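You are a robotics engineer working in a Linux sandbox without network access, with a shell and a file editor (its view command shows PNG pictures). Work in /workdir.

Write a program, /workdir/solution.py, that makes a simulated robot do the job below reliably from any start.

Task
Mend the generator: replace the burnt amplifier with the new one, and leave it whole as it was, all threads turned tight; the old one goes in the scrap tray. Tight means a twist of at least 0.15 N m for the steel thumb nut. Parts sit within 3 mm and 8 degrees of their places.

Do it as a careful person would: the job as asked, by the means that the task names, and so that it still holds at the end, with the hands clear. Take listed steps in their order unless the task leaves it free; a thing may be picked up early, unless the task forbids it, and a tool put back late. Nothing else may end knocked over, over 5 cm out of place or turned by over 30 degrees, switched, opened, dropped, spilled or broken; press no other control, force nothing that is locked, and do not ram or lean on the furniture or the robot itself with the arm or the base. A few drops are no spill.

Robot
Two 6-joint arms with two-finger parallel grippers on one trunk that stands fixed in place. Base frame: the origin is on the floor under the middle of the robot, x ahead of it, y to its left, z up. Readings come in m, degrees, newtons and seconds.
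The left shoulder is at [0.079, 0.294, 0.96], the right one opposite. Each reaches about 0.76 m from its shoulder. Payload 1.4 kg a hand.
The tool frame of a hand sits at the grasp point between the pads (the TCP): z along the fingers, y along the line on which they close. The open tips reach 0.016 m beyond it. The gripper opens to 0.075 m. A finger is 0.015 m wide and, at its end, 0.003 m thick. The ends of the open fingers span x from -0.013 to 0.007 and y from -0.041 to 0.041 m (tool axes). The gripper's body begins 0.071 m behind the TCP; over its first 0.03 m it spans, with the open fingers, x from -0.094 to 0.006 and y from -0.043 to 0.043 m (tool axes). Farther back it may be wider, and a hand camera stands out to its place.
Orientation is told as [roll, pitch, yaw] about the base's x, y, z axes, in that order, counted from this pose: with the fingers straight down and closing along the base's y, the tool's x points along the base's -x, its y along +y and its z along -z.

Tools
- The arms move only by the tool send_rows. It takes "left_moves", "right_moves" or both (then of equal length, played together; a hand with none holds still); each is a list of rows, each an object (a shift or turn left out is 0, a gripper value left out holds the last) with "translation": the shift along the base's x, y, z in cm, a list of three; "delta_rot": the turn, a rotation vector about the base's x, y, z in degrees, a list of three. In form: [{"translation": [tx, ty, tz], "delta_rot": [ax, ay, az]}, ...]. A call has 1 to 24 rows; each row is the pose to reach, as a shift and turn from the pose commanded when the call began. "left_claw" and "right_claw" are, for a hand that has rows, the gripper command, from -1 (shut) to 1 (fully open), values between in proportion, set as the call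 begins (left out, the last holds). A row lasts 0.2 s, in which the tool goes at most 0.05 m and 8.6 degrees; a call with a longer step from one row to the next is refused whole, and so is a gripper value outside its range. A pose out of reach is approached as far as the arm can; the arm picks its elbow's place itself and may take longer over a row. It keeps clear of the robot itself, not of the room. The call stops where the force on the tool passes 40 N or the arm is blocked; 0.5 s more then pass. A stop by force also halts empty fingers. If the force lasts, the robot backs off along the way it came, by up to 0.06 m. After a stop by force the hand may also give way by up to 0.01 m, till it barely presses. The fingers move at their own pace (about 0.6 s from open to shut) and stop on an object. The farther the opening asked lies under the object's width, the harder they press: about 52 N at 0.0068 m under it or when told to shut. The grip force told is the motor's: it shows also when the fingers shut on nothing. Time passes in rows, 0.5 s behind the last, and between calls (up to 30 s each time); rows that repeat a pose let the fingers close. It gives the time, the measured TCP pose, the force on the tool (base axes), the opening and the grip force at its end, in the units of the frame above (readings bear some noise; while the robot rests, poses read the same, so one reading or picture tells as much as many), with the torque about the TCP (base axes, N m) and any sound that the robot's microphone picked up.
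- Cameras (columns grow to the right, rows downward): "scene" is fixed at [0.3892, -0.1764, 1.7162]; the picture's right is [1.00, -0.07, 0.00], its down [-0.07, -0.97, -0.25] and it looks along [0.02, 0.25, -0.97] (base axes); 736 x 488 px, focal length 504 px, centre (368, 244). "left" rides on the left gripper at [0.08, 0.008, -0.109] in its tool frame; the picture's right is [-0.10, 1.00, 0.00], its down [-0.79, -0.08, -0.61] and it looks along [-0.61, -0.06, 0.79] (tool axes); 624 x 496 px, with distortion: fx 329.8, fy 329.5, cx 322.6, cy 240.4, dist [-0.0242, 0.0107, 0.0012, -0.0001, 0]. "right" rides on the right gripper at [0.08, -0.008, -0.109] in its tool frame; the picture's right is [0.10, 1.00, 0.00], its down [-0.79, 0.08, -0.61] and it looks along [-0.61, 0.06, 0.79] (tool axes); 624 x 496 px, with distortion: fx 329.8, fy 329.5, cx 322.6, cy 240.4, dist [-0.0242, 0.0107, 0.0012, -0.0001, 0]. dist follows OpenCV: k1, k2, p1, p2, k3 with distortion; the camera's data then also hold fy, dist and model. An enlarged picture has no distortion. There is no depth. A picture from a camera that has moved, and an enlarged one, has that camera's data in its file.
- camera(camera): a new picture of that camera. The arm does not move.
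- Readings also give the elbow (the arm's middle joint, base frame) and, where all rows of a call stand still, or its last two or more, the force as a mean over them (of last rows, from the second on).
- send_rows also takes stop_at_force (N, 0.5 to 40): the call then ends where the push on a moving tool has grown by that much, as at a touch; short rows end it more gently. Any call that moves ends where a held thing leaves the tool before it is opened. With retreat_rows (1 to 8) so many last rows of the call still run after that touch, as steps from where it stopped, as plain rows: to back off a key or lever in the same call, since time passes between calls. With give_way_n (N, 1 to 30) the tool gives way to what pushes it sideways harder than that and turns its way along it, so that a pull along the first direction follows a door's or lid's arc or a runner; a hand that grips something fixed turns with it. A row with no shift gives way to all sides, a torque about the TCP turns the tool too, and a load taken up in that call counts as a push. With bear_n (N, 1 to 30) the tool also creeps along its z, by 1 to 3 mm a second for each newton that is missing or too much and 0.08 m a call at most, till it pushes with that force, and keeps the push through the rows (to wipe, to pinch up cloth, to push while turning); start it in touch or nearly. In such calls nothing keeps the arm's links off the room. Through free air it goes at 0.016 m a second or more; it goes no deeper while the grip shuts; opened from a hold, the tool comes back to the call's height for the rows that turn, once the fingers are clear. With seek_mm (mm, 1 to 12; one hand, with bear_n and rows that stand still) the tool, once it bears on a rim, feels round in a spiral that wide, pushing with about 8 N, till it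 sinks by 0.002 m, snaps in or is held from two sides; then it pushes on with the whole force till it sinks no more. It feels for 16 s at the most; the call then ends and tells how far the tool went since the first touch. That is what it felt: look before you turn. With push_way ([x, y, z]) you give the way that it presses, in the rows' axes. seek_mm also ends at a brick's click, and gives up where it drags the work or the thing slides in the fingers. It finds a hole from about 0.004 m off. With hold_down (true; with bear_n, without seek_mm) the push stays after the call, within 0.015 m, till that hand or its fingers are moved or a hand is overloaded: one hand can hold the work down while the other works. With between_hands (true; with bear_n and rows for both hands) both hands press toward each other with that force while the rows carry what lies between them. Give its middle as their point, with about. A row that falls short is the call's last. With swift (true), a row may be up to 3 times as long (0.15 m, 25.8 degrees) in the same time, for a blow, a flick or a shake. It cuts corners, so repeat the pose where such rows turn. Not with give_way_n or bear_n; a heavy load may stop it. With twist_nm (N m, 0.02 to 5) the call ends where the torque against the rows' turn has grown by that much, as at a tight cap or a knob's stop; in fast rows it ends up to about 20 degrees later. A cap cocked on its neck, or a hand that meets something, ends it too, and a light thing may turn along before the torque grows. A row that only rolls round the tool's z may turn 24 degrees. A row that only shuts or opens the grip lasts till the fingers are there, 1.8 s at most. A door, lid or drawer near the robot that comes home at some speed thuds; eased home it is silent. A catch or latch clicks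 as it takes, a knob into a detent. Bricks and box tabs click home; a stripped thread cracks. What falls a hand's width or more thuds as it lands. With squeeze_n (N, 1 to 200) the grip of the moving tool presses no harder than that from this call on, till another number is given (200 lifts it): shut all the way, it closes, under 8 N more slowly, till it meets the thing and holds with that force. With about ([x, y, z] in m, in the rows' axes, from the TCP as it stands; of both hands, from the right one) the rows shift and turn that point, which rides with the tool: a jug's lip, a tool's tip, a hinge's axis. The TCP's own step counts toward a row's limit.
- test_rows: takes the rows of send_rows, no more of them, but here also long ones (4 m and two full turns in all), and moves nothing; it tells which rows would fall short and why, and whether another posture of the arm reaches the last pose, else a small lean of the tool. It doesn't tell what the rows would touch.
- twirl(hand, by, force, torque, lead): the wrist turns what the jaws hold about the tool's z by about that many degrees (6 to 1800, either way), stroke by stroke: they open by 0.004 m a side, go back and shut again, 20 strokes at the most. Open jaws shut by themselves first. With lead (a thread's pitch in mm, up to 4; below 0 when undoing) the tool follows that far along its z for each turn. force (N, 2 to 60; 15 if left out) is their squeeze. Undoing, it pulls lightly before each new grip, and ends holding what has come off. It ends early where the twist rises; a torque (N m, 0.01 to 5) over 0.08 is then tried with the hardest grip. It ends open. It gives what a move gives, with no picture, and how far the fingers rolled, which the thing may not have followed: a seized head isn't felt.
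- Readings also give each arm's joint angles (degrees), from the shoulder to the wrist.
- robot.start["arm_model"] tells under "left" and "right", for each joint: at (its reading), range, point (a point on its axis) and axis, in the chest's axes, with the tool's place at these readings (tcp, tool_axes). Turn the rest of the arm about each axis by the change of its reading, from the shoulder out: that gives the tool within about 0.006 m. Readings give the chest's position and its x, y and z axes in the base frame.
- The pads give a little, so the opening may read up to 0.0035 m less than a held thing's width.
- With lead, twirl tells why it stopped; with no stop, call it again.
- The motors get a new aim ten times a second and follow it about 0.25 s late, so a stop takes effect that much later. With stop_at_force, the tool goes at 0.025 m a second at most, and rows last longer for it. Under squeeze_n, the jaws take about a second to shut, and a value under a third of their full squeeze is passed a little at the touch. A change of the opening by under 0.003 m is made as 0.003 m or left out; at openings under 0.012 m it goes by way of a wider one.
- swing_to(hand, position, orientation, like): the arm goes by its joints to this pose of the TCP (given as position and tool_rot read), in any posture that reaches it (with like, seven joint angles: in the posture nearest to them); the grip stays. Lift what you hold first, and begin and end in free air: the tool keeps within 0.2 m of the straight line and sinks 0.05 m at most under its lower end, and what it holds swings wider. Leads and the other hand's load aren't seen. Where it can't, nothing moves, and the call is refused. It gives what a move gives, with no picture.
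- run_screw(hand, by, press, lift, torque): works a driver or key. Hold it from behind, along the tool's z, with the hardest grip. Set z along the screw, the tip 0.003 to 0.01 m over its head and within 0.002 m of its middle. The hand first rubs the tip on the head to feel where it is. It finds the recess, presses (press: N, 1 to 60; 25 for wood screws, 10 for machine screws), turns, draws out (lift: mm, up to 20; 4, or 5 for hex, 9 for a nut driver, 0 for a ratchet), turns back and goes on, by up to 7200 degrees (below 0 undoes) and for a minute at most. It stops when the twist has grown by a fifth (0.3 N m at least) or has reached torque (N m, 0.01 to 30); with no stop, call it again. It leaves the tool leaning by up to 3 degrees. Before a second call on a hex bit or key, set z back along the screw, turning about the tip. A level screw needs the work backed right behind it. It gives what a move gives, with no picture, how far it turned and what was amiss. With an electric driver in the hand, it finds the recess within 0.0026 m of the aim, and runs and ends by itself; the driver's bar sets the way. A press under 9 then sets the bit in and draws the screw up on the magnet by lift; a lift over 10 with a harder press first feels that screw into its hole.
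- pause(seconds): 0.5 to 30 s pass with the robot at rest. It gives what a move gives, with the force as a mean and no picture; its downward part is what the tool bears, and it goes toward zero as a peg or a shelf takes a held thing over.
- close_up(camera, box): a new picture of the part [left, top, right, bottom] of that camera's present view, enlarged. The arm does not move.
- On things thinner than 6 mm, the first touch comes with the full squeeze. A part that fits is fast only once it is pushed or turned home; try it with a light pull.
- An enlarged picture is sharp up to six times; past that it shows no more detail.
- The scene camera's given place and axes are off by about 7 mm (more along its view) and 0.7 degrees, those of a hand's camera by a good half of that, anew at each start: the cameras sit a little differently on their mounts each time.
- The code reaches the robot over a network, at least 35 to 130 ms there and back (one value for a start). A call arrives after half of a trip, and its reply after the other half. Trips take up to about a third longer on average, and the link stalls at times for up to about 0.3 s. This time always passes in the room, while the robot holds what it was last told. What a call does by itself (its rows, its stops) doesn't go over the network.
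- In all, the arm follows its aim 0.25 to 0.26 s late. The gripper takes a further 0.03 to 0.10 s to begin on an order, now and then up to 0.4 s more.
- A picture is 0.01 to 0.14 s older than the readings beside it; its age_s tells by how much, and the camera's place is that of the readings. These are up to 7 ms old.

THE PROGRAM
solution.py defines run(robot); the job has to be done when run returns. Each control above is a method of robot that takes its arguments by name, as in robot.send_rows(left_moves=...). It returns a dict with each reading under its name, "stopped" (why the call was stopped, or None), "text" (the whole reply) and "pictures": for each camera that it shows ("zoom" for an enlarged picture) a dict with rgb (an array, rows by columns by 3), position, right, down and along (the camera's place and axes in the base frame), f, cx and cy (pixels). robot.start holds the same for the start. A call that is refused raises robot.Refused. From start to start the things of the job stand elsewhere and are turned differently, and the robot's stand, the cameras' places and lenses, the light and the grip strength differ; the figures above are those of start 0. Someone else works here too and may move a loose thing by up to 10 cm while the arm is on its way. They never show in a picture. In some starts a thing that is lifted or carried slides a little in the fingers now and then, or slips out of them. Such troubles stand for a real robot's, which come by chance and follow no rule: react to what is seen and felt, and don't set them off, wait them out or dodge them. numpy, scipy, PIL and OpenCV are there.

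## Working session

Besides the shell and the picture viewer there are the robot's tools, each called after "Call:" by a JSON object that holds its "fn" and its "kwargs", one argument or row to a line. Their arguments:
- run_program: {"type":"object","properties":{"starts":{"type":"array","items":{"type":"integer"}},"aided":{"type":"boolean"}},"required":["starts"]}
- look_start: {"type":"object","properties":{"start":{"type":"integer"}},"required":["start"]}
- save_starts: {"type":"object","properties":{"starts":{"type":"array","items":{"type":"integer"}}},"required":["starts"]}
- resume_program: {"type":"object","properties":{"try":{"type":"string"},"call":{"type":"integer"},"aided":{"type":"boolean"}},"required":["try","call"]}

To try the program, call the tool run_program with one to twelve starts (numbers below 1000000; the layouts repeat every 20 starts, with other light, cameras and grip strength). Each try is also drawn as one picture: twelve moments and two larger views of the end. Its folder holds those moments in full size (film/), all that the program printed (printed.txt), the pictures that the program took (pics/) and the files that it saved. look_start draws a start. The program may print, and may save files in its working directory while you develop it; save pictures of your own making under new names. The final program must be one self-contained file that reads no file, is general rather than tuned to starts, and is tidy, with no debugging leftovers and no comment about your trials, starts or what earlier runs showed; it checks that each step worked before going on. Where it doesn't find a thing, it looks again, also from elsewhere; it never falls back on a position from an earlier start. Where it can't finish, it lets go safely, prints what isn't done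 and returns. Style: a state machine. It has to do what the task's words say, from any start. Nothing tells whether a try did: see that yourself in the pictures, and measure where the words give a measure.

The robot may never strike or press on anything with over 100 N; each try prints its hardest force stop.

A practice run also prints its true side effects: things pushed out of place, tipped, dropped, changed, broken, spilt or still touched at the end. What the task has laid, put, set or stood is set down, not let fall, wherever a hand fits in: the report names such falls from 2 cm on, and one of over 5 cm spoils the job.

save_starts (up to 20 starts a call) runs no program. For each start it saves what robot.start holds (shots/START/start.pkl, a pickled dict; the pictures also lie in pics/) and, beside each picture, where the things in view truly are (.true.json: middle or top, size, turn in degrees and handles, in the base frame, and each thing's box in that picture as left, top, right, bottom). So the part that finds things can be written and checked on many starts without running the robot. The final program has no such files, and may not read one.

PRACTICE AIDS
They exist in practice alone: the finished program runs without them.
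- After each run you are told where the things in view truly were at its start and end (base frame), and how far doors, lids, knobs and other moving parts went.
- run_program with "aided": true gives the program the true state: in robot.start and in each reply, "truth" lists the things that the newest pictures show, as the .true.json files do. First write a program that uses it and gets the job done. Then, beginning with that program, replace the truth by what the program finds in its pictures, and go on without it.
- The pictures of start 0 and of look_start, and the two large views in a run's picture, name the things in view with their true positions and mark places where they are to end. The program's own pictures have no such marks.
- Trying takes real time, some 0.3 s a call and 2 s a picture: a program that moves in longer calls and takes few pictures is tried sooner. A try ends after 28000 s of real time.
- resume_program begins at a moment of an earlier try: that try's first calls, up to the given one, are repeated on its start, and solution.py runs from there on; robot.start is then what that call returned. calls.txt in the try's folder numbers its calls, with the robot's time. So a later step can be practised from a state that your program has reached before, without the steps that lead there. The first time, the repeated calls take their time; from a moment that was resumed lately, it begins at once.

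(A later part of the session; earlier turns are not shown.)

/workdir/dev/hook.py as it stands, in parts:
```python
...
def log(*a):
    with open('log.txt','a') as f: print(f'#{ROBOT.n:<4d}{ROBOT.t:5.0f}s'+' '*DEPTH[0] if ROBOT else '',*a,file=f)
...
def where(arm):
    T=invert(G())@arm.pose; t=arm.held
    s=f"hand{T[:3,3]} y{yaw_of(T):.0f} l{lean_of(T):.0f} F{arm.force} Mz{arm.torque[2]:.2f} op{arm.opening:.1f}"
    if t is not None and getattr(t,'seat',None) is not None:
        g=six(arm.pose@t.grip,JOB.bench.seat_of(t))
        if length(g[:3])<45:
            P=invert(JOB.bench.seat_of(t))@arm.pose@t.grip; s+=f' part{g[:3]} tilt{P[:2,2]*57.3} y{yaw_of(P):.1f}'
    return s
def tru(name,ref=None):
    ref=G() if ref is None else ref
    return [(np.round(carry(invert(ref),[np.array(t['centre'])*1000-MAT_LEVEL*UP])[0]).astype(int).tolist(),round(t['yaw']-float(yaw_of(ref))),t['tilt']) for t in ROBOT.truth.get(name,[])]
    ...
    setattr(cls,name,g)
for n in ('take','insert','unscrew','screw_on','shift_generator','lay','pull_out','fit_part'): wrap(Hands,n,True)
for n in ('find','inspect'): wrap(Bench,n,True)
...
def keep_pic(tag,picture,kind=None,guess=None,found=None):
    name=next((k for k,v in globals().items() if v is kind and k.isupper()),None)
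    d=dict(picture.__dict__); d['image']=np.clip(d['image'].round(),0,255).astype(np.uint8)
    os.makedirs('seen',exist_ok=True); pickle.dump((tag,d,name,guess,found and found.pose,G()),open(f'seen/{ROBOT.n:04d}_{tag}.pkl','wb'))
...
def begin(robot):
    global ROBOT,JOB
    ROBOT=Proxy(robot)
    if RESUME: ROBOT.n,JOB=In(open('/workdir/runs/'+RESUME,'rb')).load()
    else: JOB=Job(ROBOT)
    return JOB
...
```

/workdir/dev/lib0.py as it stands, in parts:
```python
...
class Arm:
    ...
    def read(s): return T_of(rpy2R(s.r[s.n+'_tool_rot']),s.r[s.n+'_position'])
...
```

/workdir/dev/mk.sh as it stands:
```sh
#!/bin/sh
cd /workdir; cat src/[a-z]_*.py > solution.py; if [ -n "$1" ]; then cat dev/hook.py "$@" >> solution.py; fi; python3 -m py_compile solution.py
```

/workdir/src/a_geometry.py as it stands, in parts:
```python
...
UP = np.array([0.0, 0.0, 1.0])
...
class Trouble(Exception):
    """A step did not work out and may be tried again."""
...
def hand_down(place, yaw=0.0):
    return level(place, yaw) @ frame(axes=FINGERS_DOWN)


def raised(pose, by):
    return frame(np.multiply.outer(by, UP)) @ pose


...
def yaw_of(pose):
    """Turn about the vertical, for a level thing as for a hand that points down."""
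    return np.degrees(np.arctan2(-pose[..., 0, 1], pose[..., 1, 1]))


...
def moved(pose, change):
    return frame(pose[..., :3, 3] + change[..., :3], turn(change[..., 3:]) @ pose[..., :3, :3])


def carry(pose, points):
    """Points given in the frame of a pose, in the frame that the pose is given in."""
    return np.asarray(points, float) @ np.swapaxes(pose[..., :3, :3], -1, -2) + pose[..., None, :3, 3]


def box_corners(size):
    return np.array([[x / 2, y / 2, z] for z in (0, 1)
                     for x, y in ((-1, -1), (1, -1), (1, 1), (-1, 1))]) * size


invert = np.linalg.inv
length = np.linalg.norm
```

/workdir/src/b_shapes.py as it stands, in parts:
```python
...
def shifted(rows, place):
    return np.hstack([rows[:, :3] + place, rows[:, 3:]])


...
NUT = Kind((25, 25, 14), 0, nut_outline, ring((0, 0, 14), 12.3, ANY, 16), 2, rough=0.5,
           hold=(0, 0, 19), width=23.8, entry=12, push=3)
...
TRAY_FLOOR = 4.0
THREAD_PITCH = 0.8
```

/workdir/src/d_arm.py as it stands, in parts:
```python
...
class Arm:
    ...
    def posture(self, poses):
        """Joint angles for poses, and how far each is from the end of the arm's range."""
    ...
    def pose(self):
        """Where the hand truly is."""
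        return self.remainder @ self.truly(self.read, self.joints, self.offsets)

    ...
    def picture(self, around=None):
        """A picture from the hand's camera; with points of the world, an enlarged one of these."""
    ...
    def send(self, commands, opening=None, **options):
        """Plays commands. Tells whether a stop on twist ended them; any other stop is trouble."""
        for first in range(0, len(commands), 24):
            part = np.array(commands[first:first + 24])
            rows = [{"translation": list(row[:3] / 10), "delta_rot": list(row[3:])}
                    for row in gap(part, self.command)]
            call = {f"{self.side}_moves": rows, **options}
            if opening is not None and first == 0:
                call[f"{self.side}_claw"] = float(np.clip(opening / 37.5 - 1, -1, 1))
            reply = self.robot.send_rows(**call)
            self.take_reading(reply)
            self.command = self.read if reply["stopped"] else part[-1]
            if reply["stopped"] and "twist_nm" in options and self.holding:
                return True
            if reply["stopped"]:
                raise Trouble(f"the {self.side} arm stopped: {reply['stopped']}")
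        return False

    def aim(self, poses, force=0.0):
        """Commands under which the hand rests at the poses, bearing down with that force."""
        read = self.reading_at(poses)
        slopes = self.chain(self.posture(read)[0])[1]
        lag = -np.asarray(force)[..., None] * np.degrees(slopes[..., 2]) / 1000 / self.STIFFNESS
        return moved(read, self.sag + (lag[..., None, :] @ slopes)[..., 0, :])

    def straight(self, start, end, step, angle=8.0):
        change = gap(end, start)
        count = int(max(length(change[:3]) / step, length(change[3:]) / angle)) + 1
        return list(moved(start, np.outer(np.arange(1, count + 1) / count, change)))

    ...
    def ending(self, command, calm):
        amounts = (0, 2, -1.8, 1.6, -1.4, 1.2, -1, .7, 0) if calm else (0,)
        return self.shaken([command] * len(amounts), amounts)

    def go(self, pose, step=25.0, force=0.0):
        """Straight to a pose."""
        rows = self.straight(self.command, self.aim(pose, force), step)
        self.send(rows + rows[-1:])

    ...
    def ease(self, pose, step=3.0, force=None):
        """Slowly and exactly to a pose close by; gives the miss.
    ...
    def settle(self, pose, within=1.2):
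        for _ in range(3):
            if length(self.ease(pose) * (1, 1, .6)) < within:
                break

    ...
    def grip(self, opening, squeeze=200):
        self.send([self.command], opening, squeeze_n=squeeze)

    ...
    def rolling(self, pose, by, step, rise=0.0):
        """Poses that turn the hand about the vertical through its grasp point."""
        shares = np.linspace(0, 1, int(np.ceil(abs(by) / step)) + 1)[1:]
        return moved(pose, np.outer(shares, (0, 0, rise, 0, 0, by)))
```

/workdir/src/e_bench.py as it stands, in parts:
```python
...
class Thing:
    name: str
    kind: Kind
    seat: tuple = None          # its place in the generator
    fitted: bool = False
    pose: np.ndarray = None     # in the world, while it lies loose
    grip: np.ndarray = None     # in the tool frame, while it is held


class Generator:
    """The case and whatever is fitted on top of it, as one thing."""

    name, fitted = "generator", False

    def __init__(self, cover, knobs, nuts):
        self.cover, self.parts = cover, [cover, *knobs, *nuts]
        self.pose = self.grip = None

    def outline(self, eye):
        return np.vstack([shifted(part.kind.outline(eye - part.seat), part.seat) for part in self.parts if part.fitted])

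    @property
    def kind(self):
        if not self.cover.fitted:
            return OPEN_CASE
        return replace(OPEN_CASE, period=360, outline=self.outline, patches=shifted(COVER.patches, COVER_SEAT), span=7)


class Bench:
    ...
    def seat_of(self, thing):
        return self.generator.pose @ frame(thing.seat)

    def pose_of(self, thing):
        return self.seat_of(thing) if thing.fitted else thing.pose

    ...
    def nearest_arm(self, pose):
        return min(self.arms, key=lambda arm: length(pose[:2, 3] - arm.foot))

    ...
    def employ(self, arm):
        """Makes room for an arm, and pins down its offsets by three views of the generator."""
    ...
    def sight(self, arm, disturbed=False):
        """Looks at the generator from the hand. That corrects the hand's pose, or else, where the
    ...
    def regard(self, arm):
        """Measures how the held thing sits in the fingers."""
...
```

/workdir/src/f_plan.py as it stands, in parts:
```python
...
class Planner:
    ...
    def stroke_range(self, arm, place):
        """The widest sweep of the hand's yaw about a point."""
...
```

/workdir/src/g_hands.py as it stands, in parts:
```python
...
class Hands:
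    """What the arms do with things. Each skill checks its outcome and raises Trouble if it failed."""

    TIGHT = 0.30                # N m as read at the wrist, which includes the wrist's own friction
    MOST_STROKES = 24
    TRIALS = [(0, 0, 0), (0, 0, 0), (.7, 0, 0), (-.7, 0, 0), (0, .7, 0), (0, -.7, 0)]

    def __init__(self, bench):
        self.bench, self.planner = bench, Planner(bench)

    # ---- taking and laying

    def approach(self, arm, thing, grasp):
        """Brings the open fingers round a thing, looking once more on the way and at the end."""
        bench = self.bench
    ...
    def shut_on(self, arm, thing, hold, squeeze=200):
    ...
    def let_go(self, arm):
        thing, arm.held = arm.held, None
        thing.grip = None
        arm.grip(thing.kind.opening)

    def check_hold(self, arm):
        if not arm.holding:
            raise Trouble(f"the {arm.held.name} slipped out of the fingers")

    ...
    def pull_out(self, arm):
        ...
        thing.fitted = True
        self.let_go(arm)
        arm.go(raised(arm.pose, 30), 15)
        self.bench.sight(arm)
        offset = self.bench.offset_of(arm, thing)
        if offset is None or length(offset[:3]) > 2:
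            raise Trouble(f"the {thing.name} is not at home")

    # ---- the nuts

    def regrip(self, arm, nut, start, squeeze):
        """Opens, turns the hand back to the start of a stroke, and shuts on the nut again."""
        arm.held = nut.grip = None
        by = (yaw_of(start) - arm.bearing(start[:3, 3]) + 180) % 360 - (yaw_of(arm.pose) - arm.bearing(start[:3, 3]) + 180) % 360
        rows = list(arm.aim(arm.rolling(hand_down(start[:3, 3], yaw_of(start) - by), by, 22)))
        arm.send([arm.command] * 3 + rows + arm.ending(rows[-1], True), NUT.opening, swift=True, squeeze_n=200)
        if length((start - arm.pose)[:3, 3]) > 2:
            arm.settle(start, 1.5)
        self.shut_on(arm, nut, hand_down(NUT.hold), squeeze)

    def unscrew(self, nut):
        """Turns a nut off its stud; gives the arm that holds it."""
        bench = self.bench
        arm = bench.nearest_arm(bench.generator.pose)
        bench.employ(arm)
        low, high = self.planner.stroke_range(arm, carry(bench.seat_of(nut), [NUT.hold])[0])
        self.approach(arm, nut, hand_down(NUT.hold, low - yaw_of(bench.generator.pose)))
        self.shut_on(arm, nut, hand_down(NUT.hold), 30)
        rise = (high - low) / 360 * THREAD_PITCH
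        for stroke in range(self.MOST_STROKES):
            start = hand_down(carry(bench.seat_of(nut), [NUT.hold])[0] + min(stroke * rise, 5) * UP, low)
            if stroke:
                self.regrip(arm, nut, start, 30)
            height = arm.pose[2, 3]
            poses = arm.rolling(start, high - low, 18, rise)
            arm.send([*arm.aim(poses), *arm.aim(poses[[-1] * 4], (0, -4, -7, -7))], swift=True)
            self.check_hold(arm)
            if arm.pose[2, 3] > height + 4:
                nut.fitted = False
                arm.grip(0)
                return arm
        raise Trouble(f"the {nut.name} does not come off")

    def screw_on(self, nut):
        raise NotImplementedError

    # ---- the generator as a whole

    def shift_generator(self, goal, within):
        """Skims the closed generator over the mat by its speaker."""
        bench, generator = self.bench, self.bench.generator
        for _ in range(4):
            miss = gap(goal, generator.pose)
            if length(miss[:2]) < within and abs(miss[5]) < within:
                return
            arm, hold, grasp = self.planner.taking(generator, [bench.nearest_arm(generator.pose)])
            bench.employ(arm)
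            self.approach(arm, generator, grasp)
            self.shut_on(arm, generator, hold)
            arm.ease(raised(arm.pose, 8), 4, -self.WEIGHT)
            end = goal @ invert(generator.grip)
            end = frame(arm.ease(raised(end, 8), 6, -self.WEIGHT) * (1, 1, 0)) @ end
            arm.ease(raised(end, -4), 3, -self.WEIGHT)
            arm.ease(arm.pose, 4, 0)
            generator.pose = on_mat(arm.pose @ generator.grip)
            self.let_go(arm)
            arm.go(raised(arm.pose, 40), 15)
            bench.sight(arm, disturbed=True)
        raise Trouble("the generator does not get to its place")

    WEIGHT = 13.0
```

```bash
cd /workdir; cat runs/021_start6/log.txt | cut -c1-200
```

```text
#153     0s [([-15, -4, 44], 0, 0)]
#155   388s [([-15, -4, 44], 0, 0)]
#157   389s sight l surprise [ 1.6 -1.5 -4.4  1.1  1.2  0. ] 
#157   389s [([-19, -4, 44], 1, 0)]
#160   397s sight l surprise [-2.1  0.1  1.6 -0.   0.2 -0.5] 
#167   411s    truth [([38, 26, 51], 63, 0)] [([-19, -4, 44], 1, 0)]
#168   412s shut_on: hand[57.9 26.6 62.9] y19 l0 F[ 2.1 -0.4  0.5] Mz-0.01 op23.7 part[ 0.1 -1.4  0.5] tilt[0.4 0.2] y-0.7
#169   414s cw hand[58.2 26.4 62.2] y-4 l1 F[ 0.8 -0.3  2.4] Mz0.06 op23.7 part[ 0.5 -1.9 -0.2] tilt[0.4 0.6] y-24.0
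#170   415s cw hand[58.  26.1 62.7] y-29 l1 F[ 6.2 -4.1  4.8] Mz0.04 op23.7 part[ 0.3 -2.4  0.3] tilt[0.2 0.7] y-49.4
#171   416s cw hand[57.6 25.6 62.6] y-55 l1 F[ 6.1 -2.2  4.5] Mz0.05 op23.7 part[-0.2 -3.   0.2] tilt[0.1 0.5] y-74.6
#172   418s cw hand[56.7 25.6 62.3] y-80 l0 F[ 7.2 -3.2  4.9] Mz0.05 op23.7 part[-1.1 -2.9 -0.1] tilt[-0.4  0. ] y-99.8
#173   418s    truth [([38, 26, 50], -37, 0)] [([-19, -4, 44], 1, 0)]
#174   419s ccw pull0 hand[56.6 26.3 62.5] y-61 l1 F[-3.7  1.4  0.5] Mz-0.06 op23.7 part[-1.1 -1.8  0. ] tilt[-0.2 -0.8] y-80.9
#175   420s ccw pull0 hand[56.4 27.1 63.3] y-41 l1 F[-2.1  3.2  0.8] Mz-0.08 op23.7 part[-1.1 -0.8  0.9] tilt[-0.3 -1. ] y-60.9
#176   422s ccw pull0 hand[56.7 27.2 62.5] y-21 l1 F[-6.7  3.2  0.6] Mz-0.04 op23.7 part[-1.  -0.6  0.1] tilt[ 0.2 -0.9] y-40.9
#177   423s ccw pull0 hand[57.  27.3 62.6] y-1 l1 F[-8.4  4.2  0.2] Mz-0.10 op23.7 part[-0.7 -0.3  0.1] tilt[ 0.4 -1.1] y-20.8
#178   424s ccw pull0 hand[57.7 28.  62.2] y19 l1 F[-2.6  1.1  1.6] Mz-0.03 op23.7 part[-0.2  0.5 -0.2] tilt[ 0.5 -1.1] y-1.0
#179   424s    truth [([38, 26, 51], 62, 0)] [([-18, -4, 44], 1, 0)]
#180   426s ccw pull0 hand[58.  28.6 62.6] y39 l0 F[ 5.  -1.6  0.5] Mz-0.06 op23.7 part[0.2 0.9 0.2] tilt[ 0.4 -0.2] y19.4
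#181   426s    truth [([38, 26, 51], 82, 1)] [([-18, -4, 44], 1, 0)]
#182   427s ccw pull0 hand[57.8 28.6 62.9] y59 l0 F[ 7.1 -1.9  0.5] Mz-0.08 op23.7 part[-0.   0.9  0.5] tilt[0.1 0.2] y39.5
#183   427s    truth [([38, 26, 51], 102, 2)] [([-18, -4, 44], 1, 0)]
#184   429s ccw pull0 hand[57.1 29.3 62.7] y79 l1 F[ 4.9 -1.6  1.6] Mz-0.03 op23.7 part[-0.7  1.5  0.3] tilt[-0.4  0.4] y59.5
#185   429s    truth [([38, 26, 51], 122, 3)] [([-18, -4, 44], 1, 0)]
#186   430s cw hand[57.3 29.1 61.4] y51 l0 F[-6.8  2.4  1.7] Mz0.08 op23.7 part[-0.5  1.3 -1. ] tilt[0.1 0.3] y30.7
#187   432s cw hand[58.3 27.7 61.7] y21 l1 F[-3.1  1.2  2.1] Mz0.09 op23.7 part[ 0.8 -0.4 -0.7] tilt[-0.1  0.6] y1.0
#188   432s    truth [([38, 27, 51], 63, 0)] [([-18, -3, 44], 1, 0)]
#189   434s cw hand[58.2 27.1 61.4] y-4 l1 F[-3.2  2.   2.4] Mz0.05 op23.7 part[ 0.6 -1.3 -1. ] tilt[-0.   0.9] y-23.9
#190   435s cw hand[58.4 26.8 61.5] y-29 l1 F[0.9 1.3 1.8] Mz0.06 op23.7 part[ 0.9 -1.7 -0.9] tilt[-0.2  0.8] y-49.2
#191   437s cw hand[57.8 26.4 61.6] y-54 l1 F[-0.4  1.7  2.4] Mz0.06 op23.7 part[ 0.1 -2.3 -0.8] tilt[-0.1  0.9] y-74.0
#192   438s cw hand[57.5 26.1 61.3] y-79 l0 F[ 4.1 -2.   4.4] Mz-0.01 op23.7 part[-0.3 -2.2 -1.1] tilt[-0.3 -0.3] y-99.1
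#193   438s    truth [([38, 27, 50], -38, 0)] [([-18, -3, 44], 1, 0)]
#194   440s ccw pull3 hand[57.5 25.7 63.1] y-61 l1 F[-6.2  3.5 -4.1] Mz-0.05 op23.7 part[-0.1 -2.3  0.7] tilt[-0.6 -0.9] y-80.7
#195   441s ccw pull3 hand[57.4 27.1 63.3] y-41 l1 F[-6.4  4.  -4.2] Mz-0.06 op23.7 part[-0.2 -0.7  0.8] tilt[-0.1 -1.2] y-60.9
#196   442s ccw pull3 hand[57.9 27.  63.1] y-21 l1 F[-2.2  2.2 -5.5] Mz-0.07 op23.7 part[ 0.3 -0.8  0.7] tilt[ 0.  -0.9] y-41.2
#197   444s ccw pull3 hand[57.6 27.2 62.5] y-1 l1 F[-6.5  2.8 -5.9] Mz-0.08 op23.7 part[-0.  -0.5  0.1] tilt[ 0.2 -0.9] y-20.6
#198   445s ccw pull3 hand[58.  27.7 62.2] y19 l1 F[-5.7  1.8 -5. ] Mz-0.05 op23.7 part[ 0.3  0.1 -0.2] tilt[ 0.3 -0.9] y-0.8
#199   445s    truth [([40, 26, 51], 60, 0)] [([-18, -4, 44], 1, 0)]
#200   446s ccw pull3 hand[58.9 28.8 62.4] y39 l1 F[ 5.5 -1.8 -1.2] Mz-0.09 op23.7 part[ 1.1  1.4 -0. ] tilt[ 0.5 -1. ] y19.2
#201   446s    truth [([40, 26, 51], 80, 0)] [([-17, -4, 44], 1, 0)]
#202   448s ccw pull3 hand[58.7 29.1 62.8] y59 l1 F[10.2 -4.  -2.3] Mz-0.07 op23.7 part[0.8 1.9 0.4] tilt[ 0.3 -1.1] y39.3
#203   448s    truth [([39, 26, 51], 100, 0)] [([-17, -4, 45], 1, 0)]
#204   449s ccw pull3 hand[58.7 29.4 65.3] y79 l1 F[ 2.5 -0.5 -1.1] Mz-0.02 op23.7 part[1.  1.6 2.9] tilt[-0.5  0.4] y59.3
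#205   449s    truth [([41, 26, 54], 120, 2)] [([-17, -4, 44], 1, 0)]
#206   452s pull3 hand[61.2 27.6 68.1] y80 l2 F[-2.8  0.9 -0.8] Mz-0.05 op23.7 part[ 3.9 -0.5  5.7] tilt[-1.6  1. ] y60.1
#207   452s    truth [([43, 26, 58], 121, 4)] [([-17, -4, 44], 1, 0)]
```

```bash
cd /workdir; cat > dev/y4.py <<'E'
RESUME='018_start6/ck_152.pkl'
def run(robot):
  try:
    job=begin(robot); B=job.bench; H=job.hands; L=B.arms[0]; nut=B.nuts[1]
    H.let_go(L); L.send(list(moved(L.command,np.outer((10,20,30,30),(0,0,1,0,0,0))))); B.sight(L,True)
    def W(tag): log(tag,where(L))
    def T(): L.picture(); log('   truth',tru('steel thumb nut')[1:],tru('generator cover'))
    low,high=-98,133
    H.approach(L,nut,hand_down((0,0,24),low)); T()
    for k,(sq,step) in enumerate(((200,18),(200,18),(30,7),(30,18),(30,18))):
        P=B.seat_of(nut)@hand_down((0,0,24),low)
        if k: H.regrip(L,nut,P,sq)
        else: H.shut_on(L,nut,hand_down(NUT.hold,low),sq)
        Q=L.rolling(P,high-low,step)
        for part in np.array_split(Q,1 if step>10 else 4):
            L.send(list(L.aim(part)),swift=True); W(f'ccw {sq}')
        T(); B.sight(L)
  except Exception: log(traceback.format_exc()); W('end'); T()
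E
dev/mk.sh dev/y4.py
```

```text
(no output)
```

Call:
{"fn": "resume_program", "kwargs": {
  "try": "018_start6",
  "call": 152,
  "aided": true
}}

```text
start 6: the program ran to its end; ended at 417 s after 16 calls; force stops 0; side effects: tg case was pushed out of place; picture: runs/022_start6/film.png
truly, at the start (base frame, m): generator cover middle [0.477, 0.018, 0.79], turned -45.0 degrees; amplifier middle [0.474, -0.141, 0.756], turned -130.0 degrees; steel thumb nut middle [0.456, 0.078, 0.792], turned -45.0 degrees; steel thumb nut middle [0.538, -0.004, 0.792], turned -45.0 degrees; ribbed knob middle [0.436, 0.019, 0.794], turned -45.0 degrees; ribbed knob middle [0.479, -0.023, 0.794], turned -45.0 degrees; scrap tray top [0.615, -0.181, 0.75], turned -94.0 degrees; generator case middle [0.477, 0.018, 0.771], turned -45.0 degrees; repair work board middle [0.491, 0.032, 0.747], turned -45.0 degrees; scrap tray middle [0.615, -0.181, 0.758], turned 86.0 degrees; generator leaflet middle [0.614, 0.296, 0.873], turned -44.0 degrees
truly, at the end (base frame, m): generator cover middle [0.415, 0.117, 0.79], turned -40.0 degrees; amplifier middle [0.474, -0.141, 0.756], turned -130.0 degrees; steel thumb nut middle [0.28, 0.113, 0.753], turned -6.0 degrees; steel thumb nut middle [0.478, 0.102, 0.797], turned 3.0 degrees; ribbed knob middle [0.329, 0.049, 0.754], turned -89.0 degrees; ribbed knob middle [0.488, 0.177, 0.754], turned -30.0 degrees; generator case middle [0.415, 0.117, 0.771], turned -39.0 degrees; repair work board middle [0.491, 0.032, 0.747], turned -45.0 degrees; generator leaflet middle [0.614, 0.296, 0.873], turned -44.0 degrees; scrap tray middle [0.615, -0.181, 0.758], turned 86.0 degrees; folded club t-shirt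 middle [0.302, 0.496, 0.771], turned -44.0 degrees
```

```bash
cd /workdir; cat runs/022_start6/log.txt | cut -c1-200
```

```text
#155   389s sight l surprise [ 1.6 -1.6 -4.3  1.2  1.1 -0. ] 
#165   414s    truth [([38, 26, 51], 63, 0)] [([-19, -4, 44], 1, 0)]
#166   415s shut_on: hand[58.5 27.8 62.9] y-98 l1 F[ 0.7  0.4 -0.8] Mz-0.02 op23.3 part[ 0.3 -0.5  0.5] tilt[ 0.4 -0.5] y0.2
#167   417s !! stopped in row 6 (left hand): the held thing left the tool; the commanded pose is now the measured one
#167   417s Traceback (most recent call last):
  File "solution.py", line 1559, in run
    L.send(list(L.aim(part)),swift=True); W(f'ccw {sq}')
    ~~~~~~^^^^^^^^^^^^^^^^^^^^^^^^^^^^^^
  File "solution.py", line 1467, in g
    try: r=f(self,*a,**k)
           ~^^^^^^^^^^^^^
  File "solution.py", line 560, in send
    raise Trouble(f"the {self.side} arm stopped: {reply['stopped']}")
<run_path>.Trouble: the left arm stopped: stopped in row 6 (left hand): the held thing left the tool; the commanded pose is now the measured one

#167   417s end hand[64.9 29.2 70.3] y-1 l1 F[-0.3  1.   0.2] Mz0.00 op0.0 part[7.4 0.8 7.9] tilt[-0.2  0.7] y96.9
#168   417s    truth [([36, 31, 51], 48, 0)] [([-19, -3, 44], 5, 0)]
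```

```bash
cd /workdir; cat > dev/y4.py <<'E'
RESUME='018_start6/ck_152.pkl'
def run(robot):
  try:
    job=begin(robot); B=job.bench; H=job.hands; L=B.arms[0]; nut=B.nuts[1]
    H.let_go(L); L.send(list(moved(L.command,np.outer((10,20,30,30),(0,0,1,0,0,0))))); B.sight(L,True)
    def W(tag): log(tag,where(L))
    def T(): L.picture(); log('   truth',tru('steel thumb nut')[1:],tru('generator cover'))
    low,high=-98,133
    H.approach(L,nut,hand_down((0,0,24),low)); T()
    for k,(sq,step) in enumerate(((200,18),)):
        P=B.seat_of(nut)@hand_down((0,0,24),low)
        if k: H.regrip(L,nut,P,sq)
        else: H.shut_on(L,nut,hand_down(NUT.hold,low),sq)
        Q=L.rolling(P,high-low,step)
        for part in Q:
            L.send([L.aim(part)],swift=True); W(f'ccw {sq}'); T()
            keep_pic('nut',L.picture(carry(B.seat_of(nut),box_corners((40,40,35)))))
        B.sight(L)
  except Exception: log(traceback.format_exc()); W('end'); T()
E
dev/mk.sh dev/y4.py
```

```text
(no output)
```

Call:
{"fn": "resume_program", "kwargs": {
  "try": "018_start6",
  "call": 152,
  "aided": true
}}

```text
start 6: the program ran to its end; ended at 424 s after 34 calls; force stops 0; side effects: tg case was pushed out of place; picture: runs/023_start6/film.png
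truly, at the start (base frame, m): generator cover middle [0.477, 0.018, 0.79], turned -45.0 degrees; amplifier middle [0.474, -0.141, 0.756], turned -130.0 degrees; steel thumb nut middle [0.456, 0.078, 0.792], turned -45.0 degrees; steel thumb nut middle [0.538, -0.004, 0.792], turned -45.0 degrees; ribbed knob middle [0.436, 0.019, 0.794], turned -45.0 degrees; ribbed knob middle [0.479, -0.023, 0.794], turned -45.0 degrees; scrap tray top [0.615, -0.181, 0.75], turned -94.0 degrees; generator case middle [0.477, 0.018, 0.771], turned -45.0 degrees; repair work board middle [0.491, 0.032, 0.747], turned -45.0 degrees; scrap tray middle [0.615, -0.181, 0.758], turned 86.0 degrees; generator leaflet middle [0.614, 0.296, 0.873], turned -44.0 degrees
truly, at the end (base frame, m): generator cover middle [0.411, 0.105, 0.79], turned -20.0 degrees; amplifier middle [0.474, -0.141, 0.756], turned -130.0 degrees; steel thumb nut middle [0.28, 0.113, 0.753], turned -6.0 degrees; steel thumb nut middle [0.474, 0.112, 0.797], turned 30.0 degrees; ribbed knob middle [0.329, 0.049, 0.754], turned -89.0 degrees; ribbed knob middle [0.488, 0.177, 0.754], turned -30.0 degrees; scrap tray top [0.615, -0.181, 0.75], turned -94.0 degrees; repair work board middle [0.491, 0.032, 0.747], turned -45.0 degrees; generator case middle [0.41, 0.105, 0.771], turned -20.0 degrees; generator leaflet middle [0.614, 0.296, 0.873], turned -44.0 degrees; scrap tray middle [0.615, -0.181, 0.758], turned 86.0 degrees; folded club t-shirt middle [0.302, 0.496, 0.771], turned -44.0 degrees
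```

```bash
cd /workdir; cat runs/023_start6/log.txt | cut -c1-200
```

```text
#155   389s sight l surprise [ 1.5 -1.7 -4.2  1.2  1.1 -0. ] 
#165   414s    truth [([39, 26, 51], 63, 0)] [([-19, -4, 44], 1, 0)]
#166   415s shut_on: hand[57.9 27.  62.1] y-98 l0 F[-3.3  3.3  0. ] Mz-0.03 op23.3 part[-0.1 -0.3  0.3] tilt[ 0.3 -0.2] y-0.1
#167   416s ccw 200 hand[56.8 27.9 62. ] y-84 l1 F[-4.7  3.9  1.2] Mz-0.60 op23.3 part[-1.8  0.5  0.2] tilt[ 1.2 -0.1] y14.2
#168   416s    truth [([37, 28, 51], 67, 0)] [([-19, -4, 44], 4, 0)]
#170   417s ccw 200 hand[56.8 29.8 62. ] y-67 l2 F[-6.5  5.   0.2] Mz-0.72 op23.7 part[-2.1  2.6  0.2] tilt[ 1.6 -0.5] y31.3
#171   417s    truth [([37, 28, 51], 67, 0)] [([-19, -4, 44], 4, 0)]
#173   418s ccw 200 hand[57.4 30.  62. ] y-49 l2 F[-6.   5.4 -1.4] Mz-0.67 op23.3 part[-1.8  2.6  0.3] tilt[ 2.  -0.4] y48.5
#174   418s    truth [([36, 29, 51], 68, 0)] [([-19, -4, 44], 5, 0)]
#176   419s ccw 200 hand[52.9 33.4 62.1] y-31 l3 F[-8.2  7.4 -0.4] Mz-0.64 op23.3 part[-6.9  5.9  0.4] tilt[ 3.  -0.4] y66.8
#177   419s    truth [([30, 34, 51], 84, 0)] [([-14, -13, 44], 21, 0)]
#179   420s ccw 200 hand[52.7 34.8 62. ] y-14 l3 F[-7.9  7.  -0.8] Mz-0.73 op23.3 part[-7.1  7.1  0.3] tilt[ 3.1 -0.4] y84.1
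#180   420s    truth [([28, 35, 51], 86, 0)] [([-14, -14, 44], 23, 0)]
#182   422s ccw 200 hand[55.1 36.5 62.5] y5 l2 F[-0.2  0.7 -1.1] Mz-0.55 op22.9 part[-4.5  8.6  0.8] tilt[ 2.4 -0.3] y102.7
#183   422s    truth [([26, 35, 51], 88, 0)] [([-14, -14, 44], 25, 0)]
#185   424s !! stopped in row 1 (left hand): the held thing left the tool; the commanded pose is now the measured one
#185   424s Traceback (most recent call last):
  File "solution.py", line 1559, in run
    L.send([L.aim(part)],swift=True); W(f'ccw {sq}'); T()
    ~~~~~~^^^^^^^^^^^^^^^^^^^^^^^^^^
  File "solution.py", line 1467, in g
    try: r=f(self,*a,**k)
           ~^^^^^^^^^^^^^
  File "solution.py", line 560, in send
    raise Trouble(f"the {self.side} arm stopped: {reply['stopped']}")
<run_path>.Trouble: the left arm stopped: stopped in row 1 (left hand): the held thing left the tool; the commanded pose is now the measured one

#185   424s end hand[66.6 37.2 61.1] y26 l1 F[-1.1  0.8  0.1] Mz-0.03 op0.0 part[ 8.4  9.1 -0.7] tilt[-0.8 -0.2] y124.1
#186   424s    truth [([26, 35, 51], 75, 0)] [([-14, -14, 44], 25, 0)]
```

```bash
cd /workdir; python3 - <<'E'
import re
p='src/g_hands.py'; s=open(p).read()
a=s.index('    # ---- the nuts'); b=s.index('    # ---- the generator as a whole')
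s=s[:a]+'''    # ---- the nuts

    def over(self, nut, yaw):
        return hand_down(carry(self.bench.pose_of(nut), [NUT.hold])[0] + UP, yaw)

    def regrip(self, arm, nut, yaw, squeeze):
        """Opens, turns the hand back to the start of a stroke, and shuts on the nut again."""
        arm.held = nut.grip = None
        start = self.over(nut, yaw)
        by = (arm.posture(start)[0][5] - arm.joints[5]) * np.sign(arm.axes[5, 2])
        rows = list(arm.aim(arm.rolling(self.over(nut, yaw - by), by, 22)))
        arm.send([arm.command] * 3 + rows + arm.ending(rows[-1], True), NUT.opening, swift=True, squeeze_n=200)
        self.bench.sight(arm)
        if length((self.over(nut, yaw) - arm.pose)[:3, 3]) > 2.2:
            arm.settle(self.over(nut, yaw), 1.8)
        self.shut_on(arm, nut, hand_down(NUT.hold), squeeze)

    def stroke(self, arm, nut, by, step, force, **stop):
        """Turns a nut by the wrist, bearing on it with a force; tells whether the twist ended that."""
        wrist = arm.joints[5]
        poses = arm.rolling(self.over(nut, yaw_of(arm.pose)), by, step, by / 360 * THREAD_PITCH)
        stopped = arm.send(list(arm.aim(poses[[*range(len(poses)), -1]], force)), swift=True, **stop)
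        self.check_hold(arm)
        turned = np.sign(by) * abs(arm.joints[5] - wrist)
        nut.rise = float(np.clip(nut.rise + turned / 360 * THREAD_PITCH, 0, THREAD_LENGTH))
        return stopped

    def come_to(self, nut, side):
        """Takes hold of a nut at one end of the wrist's sweep; gives the arm and both ends."""
        bench = self.bench
        arm = bench.nearest_arm(bench.generator.pose)
        bench.employ(arm)
        ends = self.planner.stroke_range(arm, self.over(nut, 0)[:3, 3])
        self.approach(arm, nut, invert(bench.pose_of(nut)) @ self.over(nut, ends[side]))
        self.shut_on(arm, nut, hand_down(NUT.hold), self.SQUEEZE)
        return arm, *ends

    def unscrew(self, nut):
        """Turns a nut off its stud, pulling lightly so that it comes free at the end of the thread."""
        arm, low, high = self.come_to(nut, 0)
        for _ in range(self.MOST_STROKES):
            height = arm.pose[2, 3]
            if not nut.rise:
                self.stroke(arm, nut, high - low, 18, 0)
            elif self.stroke(arm, nut, high - low, 18, -5, twist_nm=0.15) or nut.rise == THREAD_LENGTH:
                arm.ease(self.over(nut, yaw_of(arm.pose)), 3, -4)
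            if arm.pose[2, 3] > height + 4:
                self.pull_out(arm)
                arm.grip(0)
                return arm
            self.regrip(arm, nut, low, self.SQUEEZE)
        raise Trouble(f"the {nut.name} does not come off")

    def screw_down(self, nut):
        """Turns a nut that sits on its stud until it is tight."""
        arm, low, high = self.come_to(nut, 1)
        for _ in range(self.MOST_STROKES):
            if self.stroke(arm, nut, low - high, 18, 4, twist_nm=0.1):
                break
            self.regrip(arm, nut, high, self.SQUEEZE)
        self.regrip(arm, nut, (low + high) / 2 + 40, 200)
        for _ in range(20):
            self.stroke(arm, nut, -4, 4, 2)
            if arm.torque[2] > self.TIGHT:
                break

'''+s[b:]
s=s.replace("    MOST_STROKES = 24\n","    MOST_STROKES = 24\n    SQUEEZE = 28                # N: the pads slip on a nut before the whole generator turns\n")
open(p,'w').write(s)
p='src/b_shapes.py'; s=open(p).read()
s=s.replace("THREAD_PITCH = 0.8\n","THREAD_PITCH, THREAD_LENGTH = 0.8, 5.0\n"); open(p,'w').write(s)
p='src/e_bench.py'; s=open(p).read()
s=s.replace("    fitted: bool = False\n","    fitted: bool = False\n    rise: float = 0.0           # how far a nut is up its thread\n")
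s=s.replace("""        return np.vstack([shifted(part.kind.outline(eye - part.seat), part.seat) for part in self.parts if part.fitted])
""","""        places = {part: part.seat + part.rise * UP for part in self.parts if part.fitted}
        return np.vstack([shifted(part.kind.outline(eye - place), place) for part, place in places.items()])
""")
s=s.replace("        return self.seat_of(thing) if thing.fitted else thing.pose","        return raised(self.seat_of(thing), thing.rise) if thing.fitted else thing.pose")
s=s.replace('    name, fitted = "generator", False','    name, fitted = "generator", False')
open(p,'w').write(s)
p='dev/hook.py'; s=open(p).read()
s=s.replace("'screw_on'","'screw_down'"); open(p,'w').write(s)
E
cat > dev/y5.py <<'E'
RESUME='018_start6/ck_152.pkl'
DETAIL={'stroke','pull_out','screw_down'}
def run(robot):
  try:
    job=begin(robot); B=job.bench; H=job.hands; L=B.arms[0]; nut=B.nuts[1]; nut.rise=5.0
    H.let_go(L); L.send(list(moved(L.command,np.outer((10,20,30,30),(0,0,1,0,0,0))))); B.sight(L,True)
    def W(tag): log(tag,where(L))
    def T(): L.picture(); log('   truth',tru('steel thumb nut')[1:],tru('generator cover'))
    H.screw_down(nut); T()
    P=L.pose
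    for k in range(8): H.stroke(L,nut,4,4,0)
    T(); H.let_go(L); L.go(raised(L.pose,25)); nut.rise=0
    H.unscrew(nut); T(); B.regard(L)
  except Exception: log(traceback.format_exc()); W('end'); T()
E
dev/mk.sh dev/y5.py
```

```text
(no output)
```

Call:
{"fn": "resume_program", "kwargs": {
  "try": "018_start6",
  "call": 152,
  "aided": true
}}

```text
start 6: the program ran to its end; ended at 415 s after 15 calls; force stops 0; side effects: tg case was pushed out of place; tg nut2 is still touched; picture: runs/024_start6/film.png
truly, at the start (base frame, m): generator cover middle [0.477, 0.018, 0.79], turned -45.0 degrees; amplifier middle [0.474, -0.141, 0.756], turned -130.0 degrees; steel thumb nut middle [0.456, 0.078, 0.792], turned -45.0 degrees; steel thumb nut middle [0.538, -0.004, 0.792], turned -45.0 degrees; ribbed knob middle [0.436, 0.019, 0.794], turned -45.0 degrees; ribbed knob middle [0.479, -0.023, 0.794], turned -45.0 degrees; scrap tray top [0.615, -0.181, 0.75], turned -94.0 degrees; generator case middle [0.477, 0.018, 0.771], turned -45.0 degrees; repair work board middle [0.491, 0.032, 0.747], turned -45.0 degrees; scrap tray middle [0.615, -0.181, 0.758], turned 86.0 degrees; generator leaflet middle [0.614, 0.296, 0.873], turned -44.0 degrees
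truly, at the end (base frame, m): generator cover middle [0.415, 0.116, 0.79], turned -44.0 degrees; amplifier middle [0.474, -0.141, 0.756], turned -130.0 degrees; steel thumb nut middle [0.28, 0.113, 0.753], turned -6.0 degrees; steel thumb nut middle [0.476, 0.096, 0.796], turned 146.0 degrees; ribbed knob middle [0.329, 0.049, 0.754], turned -89.0 degrees; ribbed knob middle [0.488, 0.177, 0.754], turned -30.0 degrees; generator case middle [0.415, 0.116, 0.771], turned -43.0 degrees; repair work board middle [0.491, 0.032, 0.747], turned -45.0 degrees; generator leaflet middle [0.614, 0.296, 0.873], turned -44.0 degrees; scrap tray middle [0.615, -0.181, 0.758], turned 86.0 degrees
```

```bash
cd /workdir; cat runs/024_start6/log.txt | sed 's/ part.*//' | grep -v "shut_on" | cut -c1-130
```

```text
#155   389s ===== screw_down right nut
#155   389s screw_down right nut
#156   393s  send: hand[61.  25.6 89.9] y135 l1 F[-3.6  0.6 -0.7] Mz-0.04 op42.2
#157   393s  sight l surprise [-1.2 -1.1 -0.1  0.2  0.1 -0.1] 
#158   396s  send: hand[60.3 24.  86.7] y135 l1 F[-4.   1.3 -0.9] Mz-0.01 op42.2
#159   398s  send: hand[59.8 26.8 86.9] y135 l1 F[ 1.3 -0.4  1.4] Mz-0.03 op42.2
#160   400s  send: hand[58.2 27.3 87.5] y135 l0 F[-2.6  1.2 -0.4] Mz-0.04 op42.2
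#161   404s  send: hand[60.3 28.5 66.8] y135 l1 F[ 1.6 -0.6 -0.5] Mz0.02 op42.2
#162   407s  send: hand[57.2 27.3 64.4] y135 l0 F[-0.9  1.4 -0.7] Mz-0.02 op42.2
#163   407s  sight l surprise [ 0.4  0.4 -0.  -0.2  0.1  0. ] 
#164   409s  send: hand[57.7 28.2 64.8] y135 l0 F[ 1.2 -0.1  1. ] Mz0.03 op23.7
#165   415s  send: hand[57.5 29.6 63.7] y-96 l2 F[ 3.8 -0.9  4.5] Mz0.06 op23.7
#165   415s Traceback (most recent call last):
  File "solution.py", line 1583, in run
    H.screw_down(nut); T()
    ~~~~~~~~~~~~^^^^^
  File "solution.py", line 1557, in g
    return f(self,t)
  File "solution.py", line 1498, in g
    try: r=f(self,*a,**k)
           ~^^^^^^^^^^^^^
  File "solution.py", line 1276, in screw_down
    self.regrip(arm, nut, high, self.SQUEEZE)
    ~~~~~~~~~~~^^^^^^^^^^^^^^^^^^^^^^^^^^^^^^
  File "solution.py", line 1228, in regrip
    arm.send([arm.command] * 3 + rows + arm.ending(rows[-1], True), NUT.opening, swift=True, squeeze_n=200)
    ~~~~~~~~^^^^^^^^^^^^^^^^^^^^^^^^^^^^^^^^^^^^^^^^^^^^^^^^^^^^^^^^^^^^^^^^^^^^^^^^^^^^^^^^^^^^^^^^^^^^^^^
  File "solution.py", line 1498, in g
    try: r=f(self,*a,**k)
           ~^^^^^^^^^^^^^
  File "solution.py", line 554, in send
    reply = self.robot.send_rows(**call)
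  File "solution.py", line 1461, in g
    r=f(**kw); s.n+=1; s.t=r.get('time',s.t); s.last=r
           ~~~~~~~~~~~~^^
Refused: row 4 steps farther than a row can; nothing moved

#165   415s end hand[57.5 29.6 63.7] y-96 l2 F[ 3.8 -0.9  4.5] Mz0.06 op23.7
#166   415s    truth [([39, 26, 50], 191, 0)] [([-18, -3, 44], 1, 0)]
```

```bash
cd /workdir; python3 - <<'E'
p='src/d_arm.py'; s=open(p).read()
s=s.replace('''        """Plays commands. Tells whether a stop on twist ended them; any other stop is trouble."""
''','''        """Plays commands. Tells whether a stop on twist ended them; any other stop is trouble."""
        pace = 3 if options.get("swift") else 1
        commands = [row for start, end in zip([self.command, *commands], commands)
                    for row in self.straight(start, end, 48 * pace, 8.4 * pace)]
''')
open(p,'w').write(s)
p='src/g_hands.py'; s=open(p).read()
s=s.replace('''            if not nut.rise:
                self.stroke(arm, nut, high - low, 18, 0)
            elif self.stroke(arm, nut, high - low, 18, -5, twist_nm=0.15) or nut.rise == THREAD_LENGTH:
''','''            if nut.rise < THREAD_LENGTH - 1.5:
                self.stroke(arm, nut, high - low, 22, 0)
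            elif self.stroke(arm, nut, high - low, 18, -5, twist_nm=0.15) or nut.rise == THREAD_LENGTH:
''')
s=s.replace('''            if self.stroke(arm, nut, low - high, 18, 4, twist_nm=0.1):
                break
''','''            if nut.rise > 1.5:
                self.stroke(arm, nut, low - high, 22, 4 * (nut.rise > THREAD_LENGTH - 1))
            elif self.stroke(arm, nut, low - high, 18, 1, twist_nm=0.1):
                break
''')
open(p,'w').write(s)
E
sed -i "s/^DETAIL=.*/DETAIL={'stroke','pull_out'}/" dev/y5.py; dev/mk.sh dev/y5.py
```

```text
(no output)
```

Call:
{"fn": "resume_program", "kwargs": {
  "try": "018_start6",
  "call": 152,
  "aided": true
}}

```text
start 6: the program ran to its end; ended at 682 s after 131 calls; force stops 0; side effects: tg case was pushed out of place; tg nut2 is still touched; picture: runs/025_start6/film.png
truly, at the start (base frame, m): generator cover middle [0.477, 0.018, 0.79], turned -45.0 degrees; amplifier middle [0.474, -0.141, 0.756], turned -130.0 degrees; steel thumb nut middle [0.456, 0.078, 0.792], turned -45.0 degrees; steel thumb nut middle [0.538, -0.004, 0.792], turned -45.0 degrees; ribbed knob middle [0.436, 0.019, 0.794], turned -45.0 degrees; ribbed knob middle [0.479, -0.023, 0.794], turned -45.0 degrees; scrap tray top [0.615, -0.181, 0.75], turned -94.0 degrees; generator case middle [0.477, 0.018, 0.771], turned -45.0 degrees; repair work board middle [0.491, 0.032, 0.747], turned -45.0 degrees; scrap tray middle [0.615, -0.181, 0.758], turned 86.0 degrees; generator leaflet middle [0.614, 0.296, 0.873], turned -44.0 degrees
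truly, at the end (base frame, m): generator cover middle [0.418, 0.112, 0.79], turned -46.0 degrees; steel thumb nut middle [0.28, 0.113, 0.753], turned -6.0 degrees; steel thumb nut middle [0.488, 0.088, 0.833], turned 151.0 degrees; ribbed knob middle [0.329, 0.049, 0.754], turned -89.0 degrees; ribbed knob middle [0.488, 0.177, 0.754], turned -30.0 degrees; generator case middle [0.418, 0.112, 0.771], turned -45.0 degrees; repair work board middle [0.492, 0.032, 0.747], turned -45.0 degrees; generator leaflet middle [0.614, 0.296, 0.873], turned -44.0 degrees; scrap tray middle [0.615, -0.181, 0.758], turned 86.0 degrees
```

```bash
cd /workdir; cat runs/025_start6/log.txt | sed 's/ part.*//' | cut -c1-130
```

```text
#155   389s ===== screw_down right nut
#155   389s screw_down right nut
#163   406s  shut_on: hand[58.4 26.9 64.7] y135 l0 F[ 0.4  0.3 -0.3] Mz0.02 op23.7
#164   409s  send: hand[57.6 29.8 63.5] y-96 l2 F[ 4.7 -2.4  3.9] Mz0.08 op23.7
#167   417s  shut_on: hand[58.7 27.  63. ] y135 l0 F[ 0.  -0.4  0.2] Mz0.00 op24.1
#168   420s  send: hand[58.1 29.3 61.7] y-97 l2 F[ 5.9 -2.1  3.8] Mz0.05 op24.1
#171   428s  shut_on: hand[58.5 26.9 61.5] y134 l0 F[ 2.1 -0.1 -0.8] Mz0.00 op24.1
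#172   431s  send: hand[57.9 28.7 60.1] y-97 l2 F[ 3.1 -1.5  2.7] Mz0.02 op24.1
#175   438s  shut_on: hand[58.3 26.8 61.4] y135 l0 F[ 1.  -1.1  0.6] Mz0.03 op24.1
#176   442s  send: hand[58.2 28.9 61.1] y-97 l2 F[ 2.3 -0.6  0.2] Mz0.07 op24.1
#179   449s  shut_on: hand[57.6 28.6 61.2] y135 l0 F[0.5 0.1 1. ] Mz0.03 op24.1
#180   452s  send: hand[57.7 29.7 60.9] y-97 l2 F[-2.3  2.2  0.2] Mz0.04 op24.1
#184   462s  shut_on: hand[58.5 27.4 61.8] y135 l0 F[ 1.6 -0.5 -0.1] Mz-0.01 op24.1
#185   466s  send: hand[58.5 29.6 61.2] y-97 l2 F[ 3.  -1.4  2.1] Mz0.03 op24.1
#187   471s  sight l surprise [-0.7 -1.9  1.5 -0.1 -0.5 -0.6] 
#188   473s  shut_on: hand[58.4 26.4 61.4] y134 l0 F[-1.3  0.2  0.8] Mz-0.07 op23.7
#189   476s  send: hand[59.  28.5 60.9] y-97 l2 F[ 1.9 -1.3  0.2] Mz0.04 op23.7
#192   484s  shut_on: hand[57.9 28.  58.8] y135 l0 F[ 2.  -0.3  1.8] Mz-0.01 op23.7
#193   487s  send: hand[58.8 27.8 58.2] y-96 l2 F[ 2.  -1.4  0.4] Mz0.03 op23.7
#196   494s  shut_on: hand[57.4 28.6 58.8] y135 l0 F[ 1.4 -0.6  0.3] Mz0.03 op23.7
#197   500s  send: hand[58.6 27.6 58. ] y-96 l2 F[ 0.9 -1.5  1.6] Mz0.06 op23.7
#200   507s  shut_on: hand[58.  28.2 59.9] y135 l0 F[2.7 0.2 2.3] Mz-0.03 op23.7
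#201   510s  !! stopped in row 7 (left hand): the torque grew by the amount asked; the commanded pose is now the measured one
#201   510s  send: hand[59.7 28.5 59.8] y37 l1 F[ 9.1 -4.   1.5] Mz-0.10 op23.7
#203   514s  sight l surprise [-0.6 -0.  -0.5 -0.9  0.6 -0.5] 
#207   523s  shut_on: hand[57.1 27.2 58. ] y59 l0 F[0.9 0.7 1.5] Mz0.00 op23.3
#208   524s  send: hand[57.7 26.8 57.5] y56 l0 F[ 0.  -0.2  1.8] Mz0.14 op23.3
#209   525s  send: hand[57.4 26.5 57.4] y54 l1 F[-5.3  2.   0.3] Mz0.22 op23.3
#210   526s  send: hand[57.5 26.6 57.4] y52 l0 F[-3.5 -0.2  0.4] Mz0.20 op23.3
#211   527s  send: hand[57.7 26.8 57.5] y50 l0 F[-0.8 -0.3  1. ] Mz0.23 op23.3
#212   528s  send: hand[57.9 26.3 57.5] y48 l0 F[ 0.4 -1.2  1.7] Mz0.15 op23.3
#213   529s  send: hand[57.5 26.5 57.6] y47 l0 F[-2.2 -1.1  0.7] Mz0.23 op23.3
#214   530s  send: hand[57.4 26.3 57.6] y45 l0 F[-4.4  1.1 -0.2] Mz0.23 op23.3
#215   531s  send: hand[57.4 26.3 57.6] y44 l0 F[-5.1  1.8  0.2] Mz0.25 op23.3
#216   532s  send: hand[57.6 26.4 57.7] y42 l0 F[-2.6 -0.2  0.5] Mz0.23 op23.3
#217   533s  send: hand[57.  26.2 57.3] y41 l1 F[-10.5   3.6  -0.5] Mz0.37 op23.3
#218   533s    truth [([41, 28, 46], 32, 0)] [([-17, -3, 44], 2, 0)]
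#219   534s send: hand[57.1 27.6 57.9] y43 l0 F[ 1.4 -0.6 -0.4] Mz-0.17 op23.3
#220   536s send: hand[57.4 27.3 57.9] y44 l0 F[ 3.1  0.5 -1.6] Mz-0.27 op23.3
#221   536s send: hand[57.2 28.  57.9] y46 l0 F[ 2.4 -0.2 -0.4] Mz-0.24 op23.3
#222   538s send: hand[57.1 27.9 57.9] y48 l0 F[ 1.9  0.7 -2.9] Mz-0.16 op23.3
#223   539s send: hand[57.4 27.9 58. ] y49 l0 F[ 3.1 -0.3 -0.4] Mz-0.20 op23.3
#224   540s send: hand[57.5 27.9 58. ] y51 l0 F[ 2.7 -0.8 -0.2] Mz-0.21 op23.3
#225   541s send: hand[57.2 27.5 57.9] y54 l0 F[-0.5  1.7 -0.6] Mz-0.11 op23.3
#226   542s send: hand[58.  26.7 57.9] y55 l0 F[0.5 1.9 0.1] Mz-0.19 op23.3
#227   542s    truth [([41, 28, 46], 46, 0)] [([-16, -2, 44], 2, 0)]
#229   544s ===== unscrew right nut
#229   544s unscrew right nut
#232   552s  sight l surprise [-1.8  0.5 -1.5  0.8  0.1  0.7] 
#237   563s  shut_on: hand[57.6 27.3 60.6] y-99 l0 F[-1.4  0.1  0.1] Mz-0.01 op23.7
#238   566s  send: hand[58.1 26.7 61.9] y132 l1 F[ 4.7 -2.   0.5] Mz-0.04 op24.1
#240   572s  sight l surprise [ 1.1  0.7  1.2  0.4 -0.6  1. ] 
#242   576s  shut_on: hand[58.3 28.3 60.1] y-99 l0 F[-1.  -0.1  0.2] Mz0.01 op23.7
#243   579s  send: hand[58.8 28.1 60.9] y132 l1 F[ 3.6 -0.8  2. ] Mz-0.06 op23.7
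#248   592s  shut_on: hand[57.6 27.4 59. ] y-99 l0 F[ 2.  -1.3 -0.4] Mz0.03 op23.7
#249   595s  send: hand[57.3 29.2 59.8] y132 l1 F[ 2.1 -1.5  0.4] Mz-0.03 op23.7
#253   605s  shut_on: hand[57.5 28.6 59.4] y-99 l0 F[-2.8  0.1  0.4] Mz-0.04 op23.7
#254   608s  send: hand[58.2 28.3 60.5] y132 l1 F[ 3.8 -1.6  0.4] Mz-0.03 op23.7
#257   616s  shut_on: hand[57.2 28.2 60.8] y-99 l0 F[-3.4  1.1  0.5] Mz0.03 op23.7
#258   619s  send: hand[58.3 28.1 61.6] y132 l1 F[ 3.7 -1.   0.8] Mz-0.06 op23.7
#261   627s  shut_on: hand[57.8 28.6 61.7] y-99 l0 F[ 1.  -0.9  0.5] Mz0.00 op23.7
#262   630s  send: hand[58.4 28.4 62.5] y132 l1 F[2.3 0.9 1.1] Mz-0.05 op24.1
#265   638s  shut_on: hand[58.3 26.5 62.8] y-99 l0 F[ 3.5 -2.1 -0.6] Mz0.00 op24.1
#266   641s  send: hand[57.9 28.4 63.2] y132 l1 F[ 2.1 -0.2  1.4] Mz-0.03 op24.1
#269   650s  shut_on: hand[57.9 28.6 63.8] y-99 l0 F[ 1.5 -0.5  0.4] Mz0.03 op24.1
#270   653s  send: hand[58.3 28.6 64.5] y133 l1 F[ 5.  -1.4  1.4] Mz-0.10 op24.1
#273   661s  shut_on: hand[58.5 29.2 64. ] y-99 l0 F[ 1.8 -0.3 -0.3] Mz0.01 op24.1
#274   664s  send: hand[60.9 25.9 65.6] y132 l1 F[ 3.9 -1.4 -2.3] Mz-0.06 op23.7
#276   670s  sight l surprise [ 0.3  2.5 -0.3  0.  -0.   1.4] 
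#278   674s  shut_on: hand[59.2 28.3 63.8] y-99 l0 F[ 1.7  0.3 -0.1] Mz-0.02 op23.7
#279   678s  send: hand[67.1 29.2 75.4] y133 l2 F[ 2.5 -1.4 -0.8] Mz-0.04 op23.7
#279   678s  pull_out L
#280   681s   send: hand[ 69.2  30.2 100.8] y133 l2 F[ 1.5 -0.6 -0.8] Mz0.01 op23.7
#282   682s    truth [([53, 29, 87], 196, 2)] [([-13, -4, 44], -1, 0)]
#283   682s regard: True m=0.72 s=0.74 grip[-1.2 -0.1 20. ] tilt[-0.1  0.3] moved[ 0.2  0.9  0.4 -0.1 -0.3  0. ]
```

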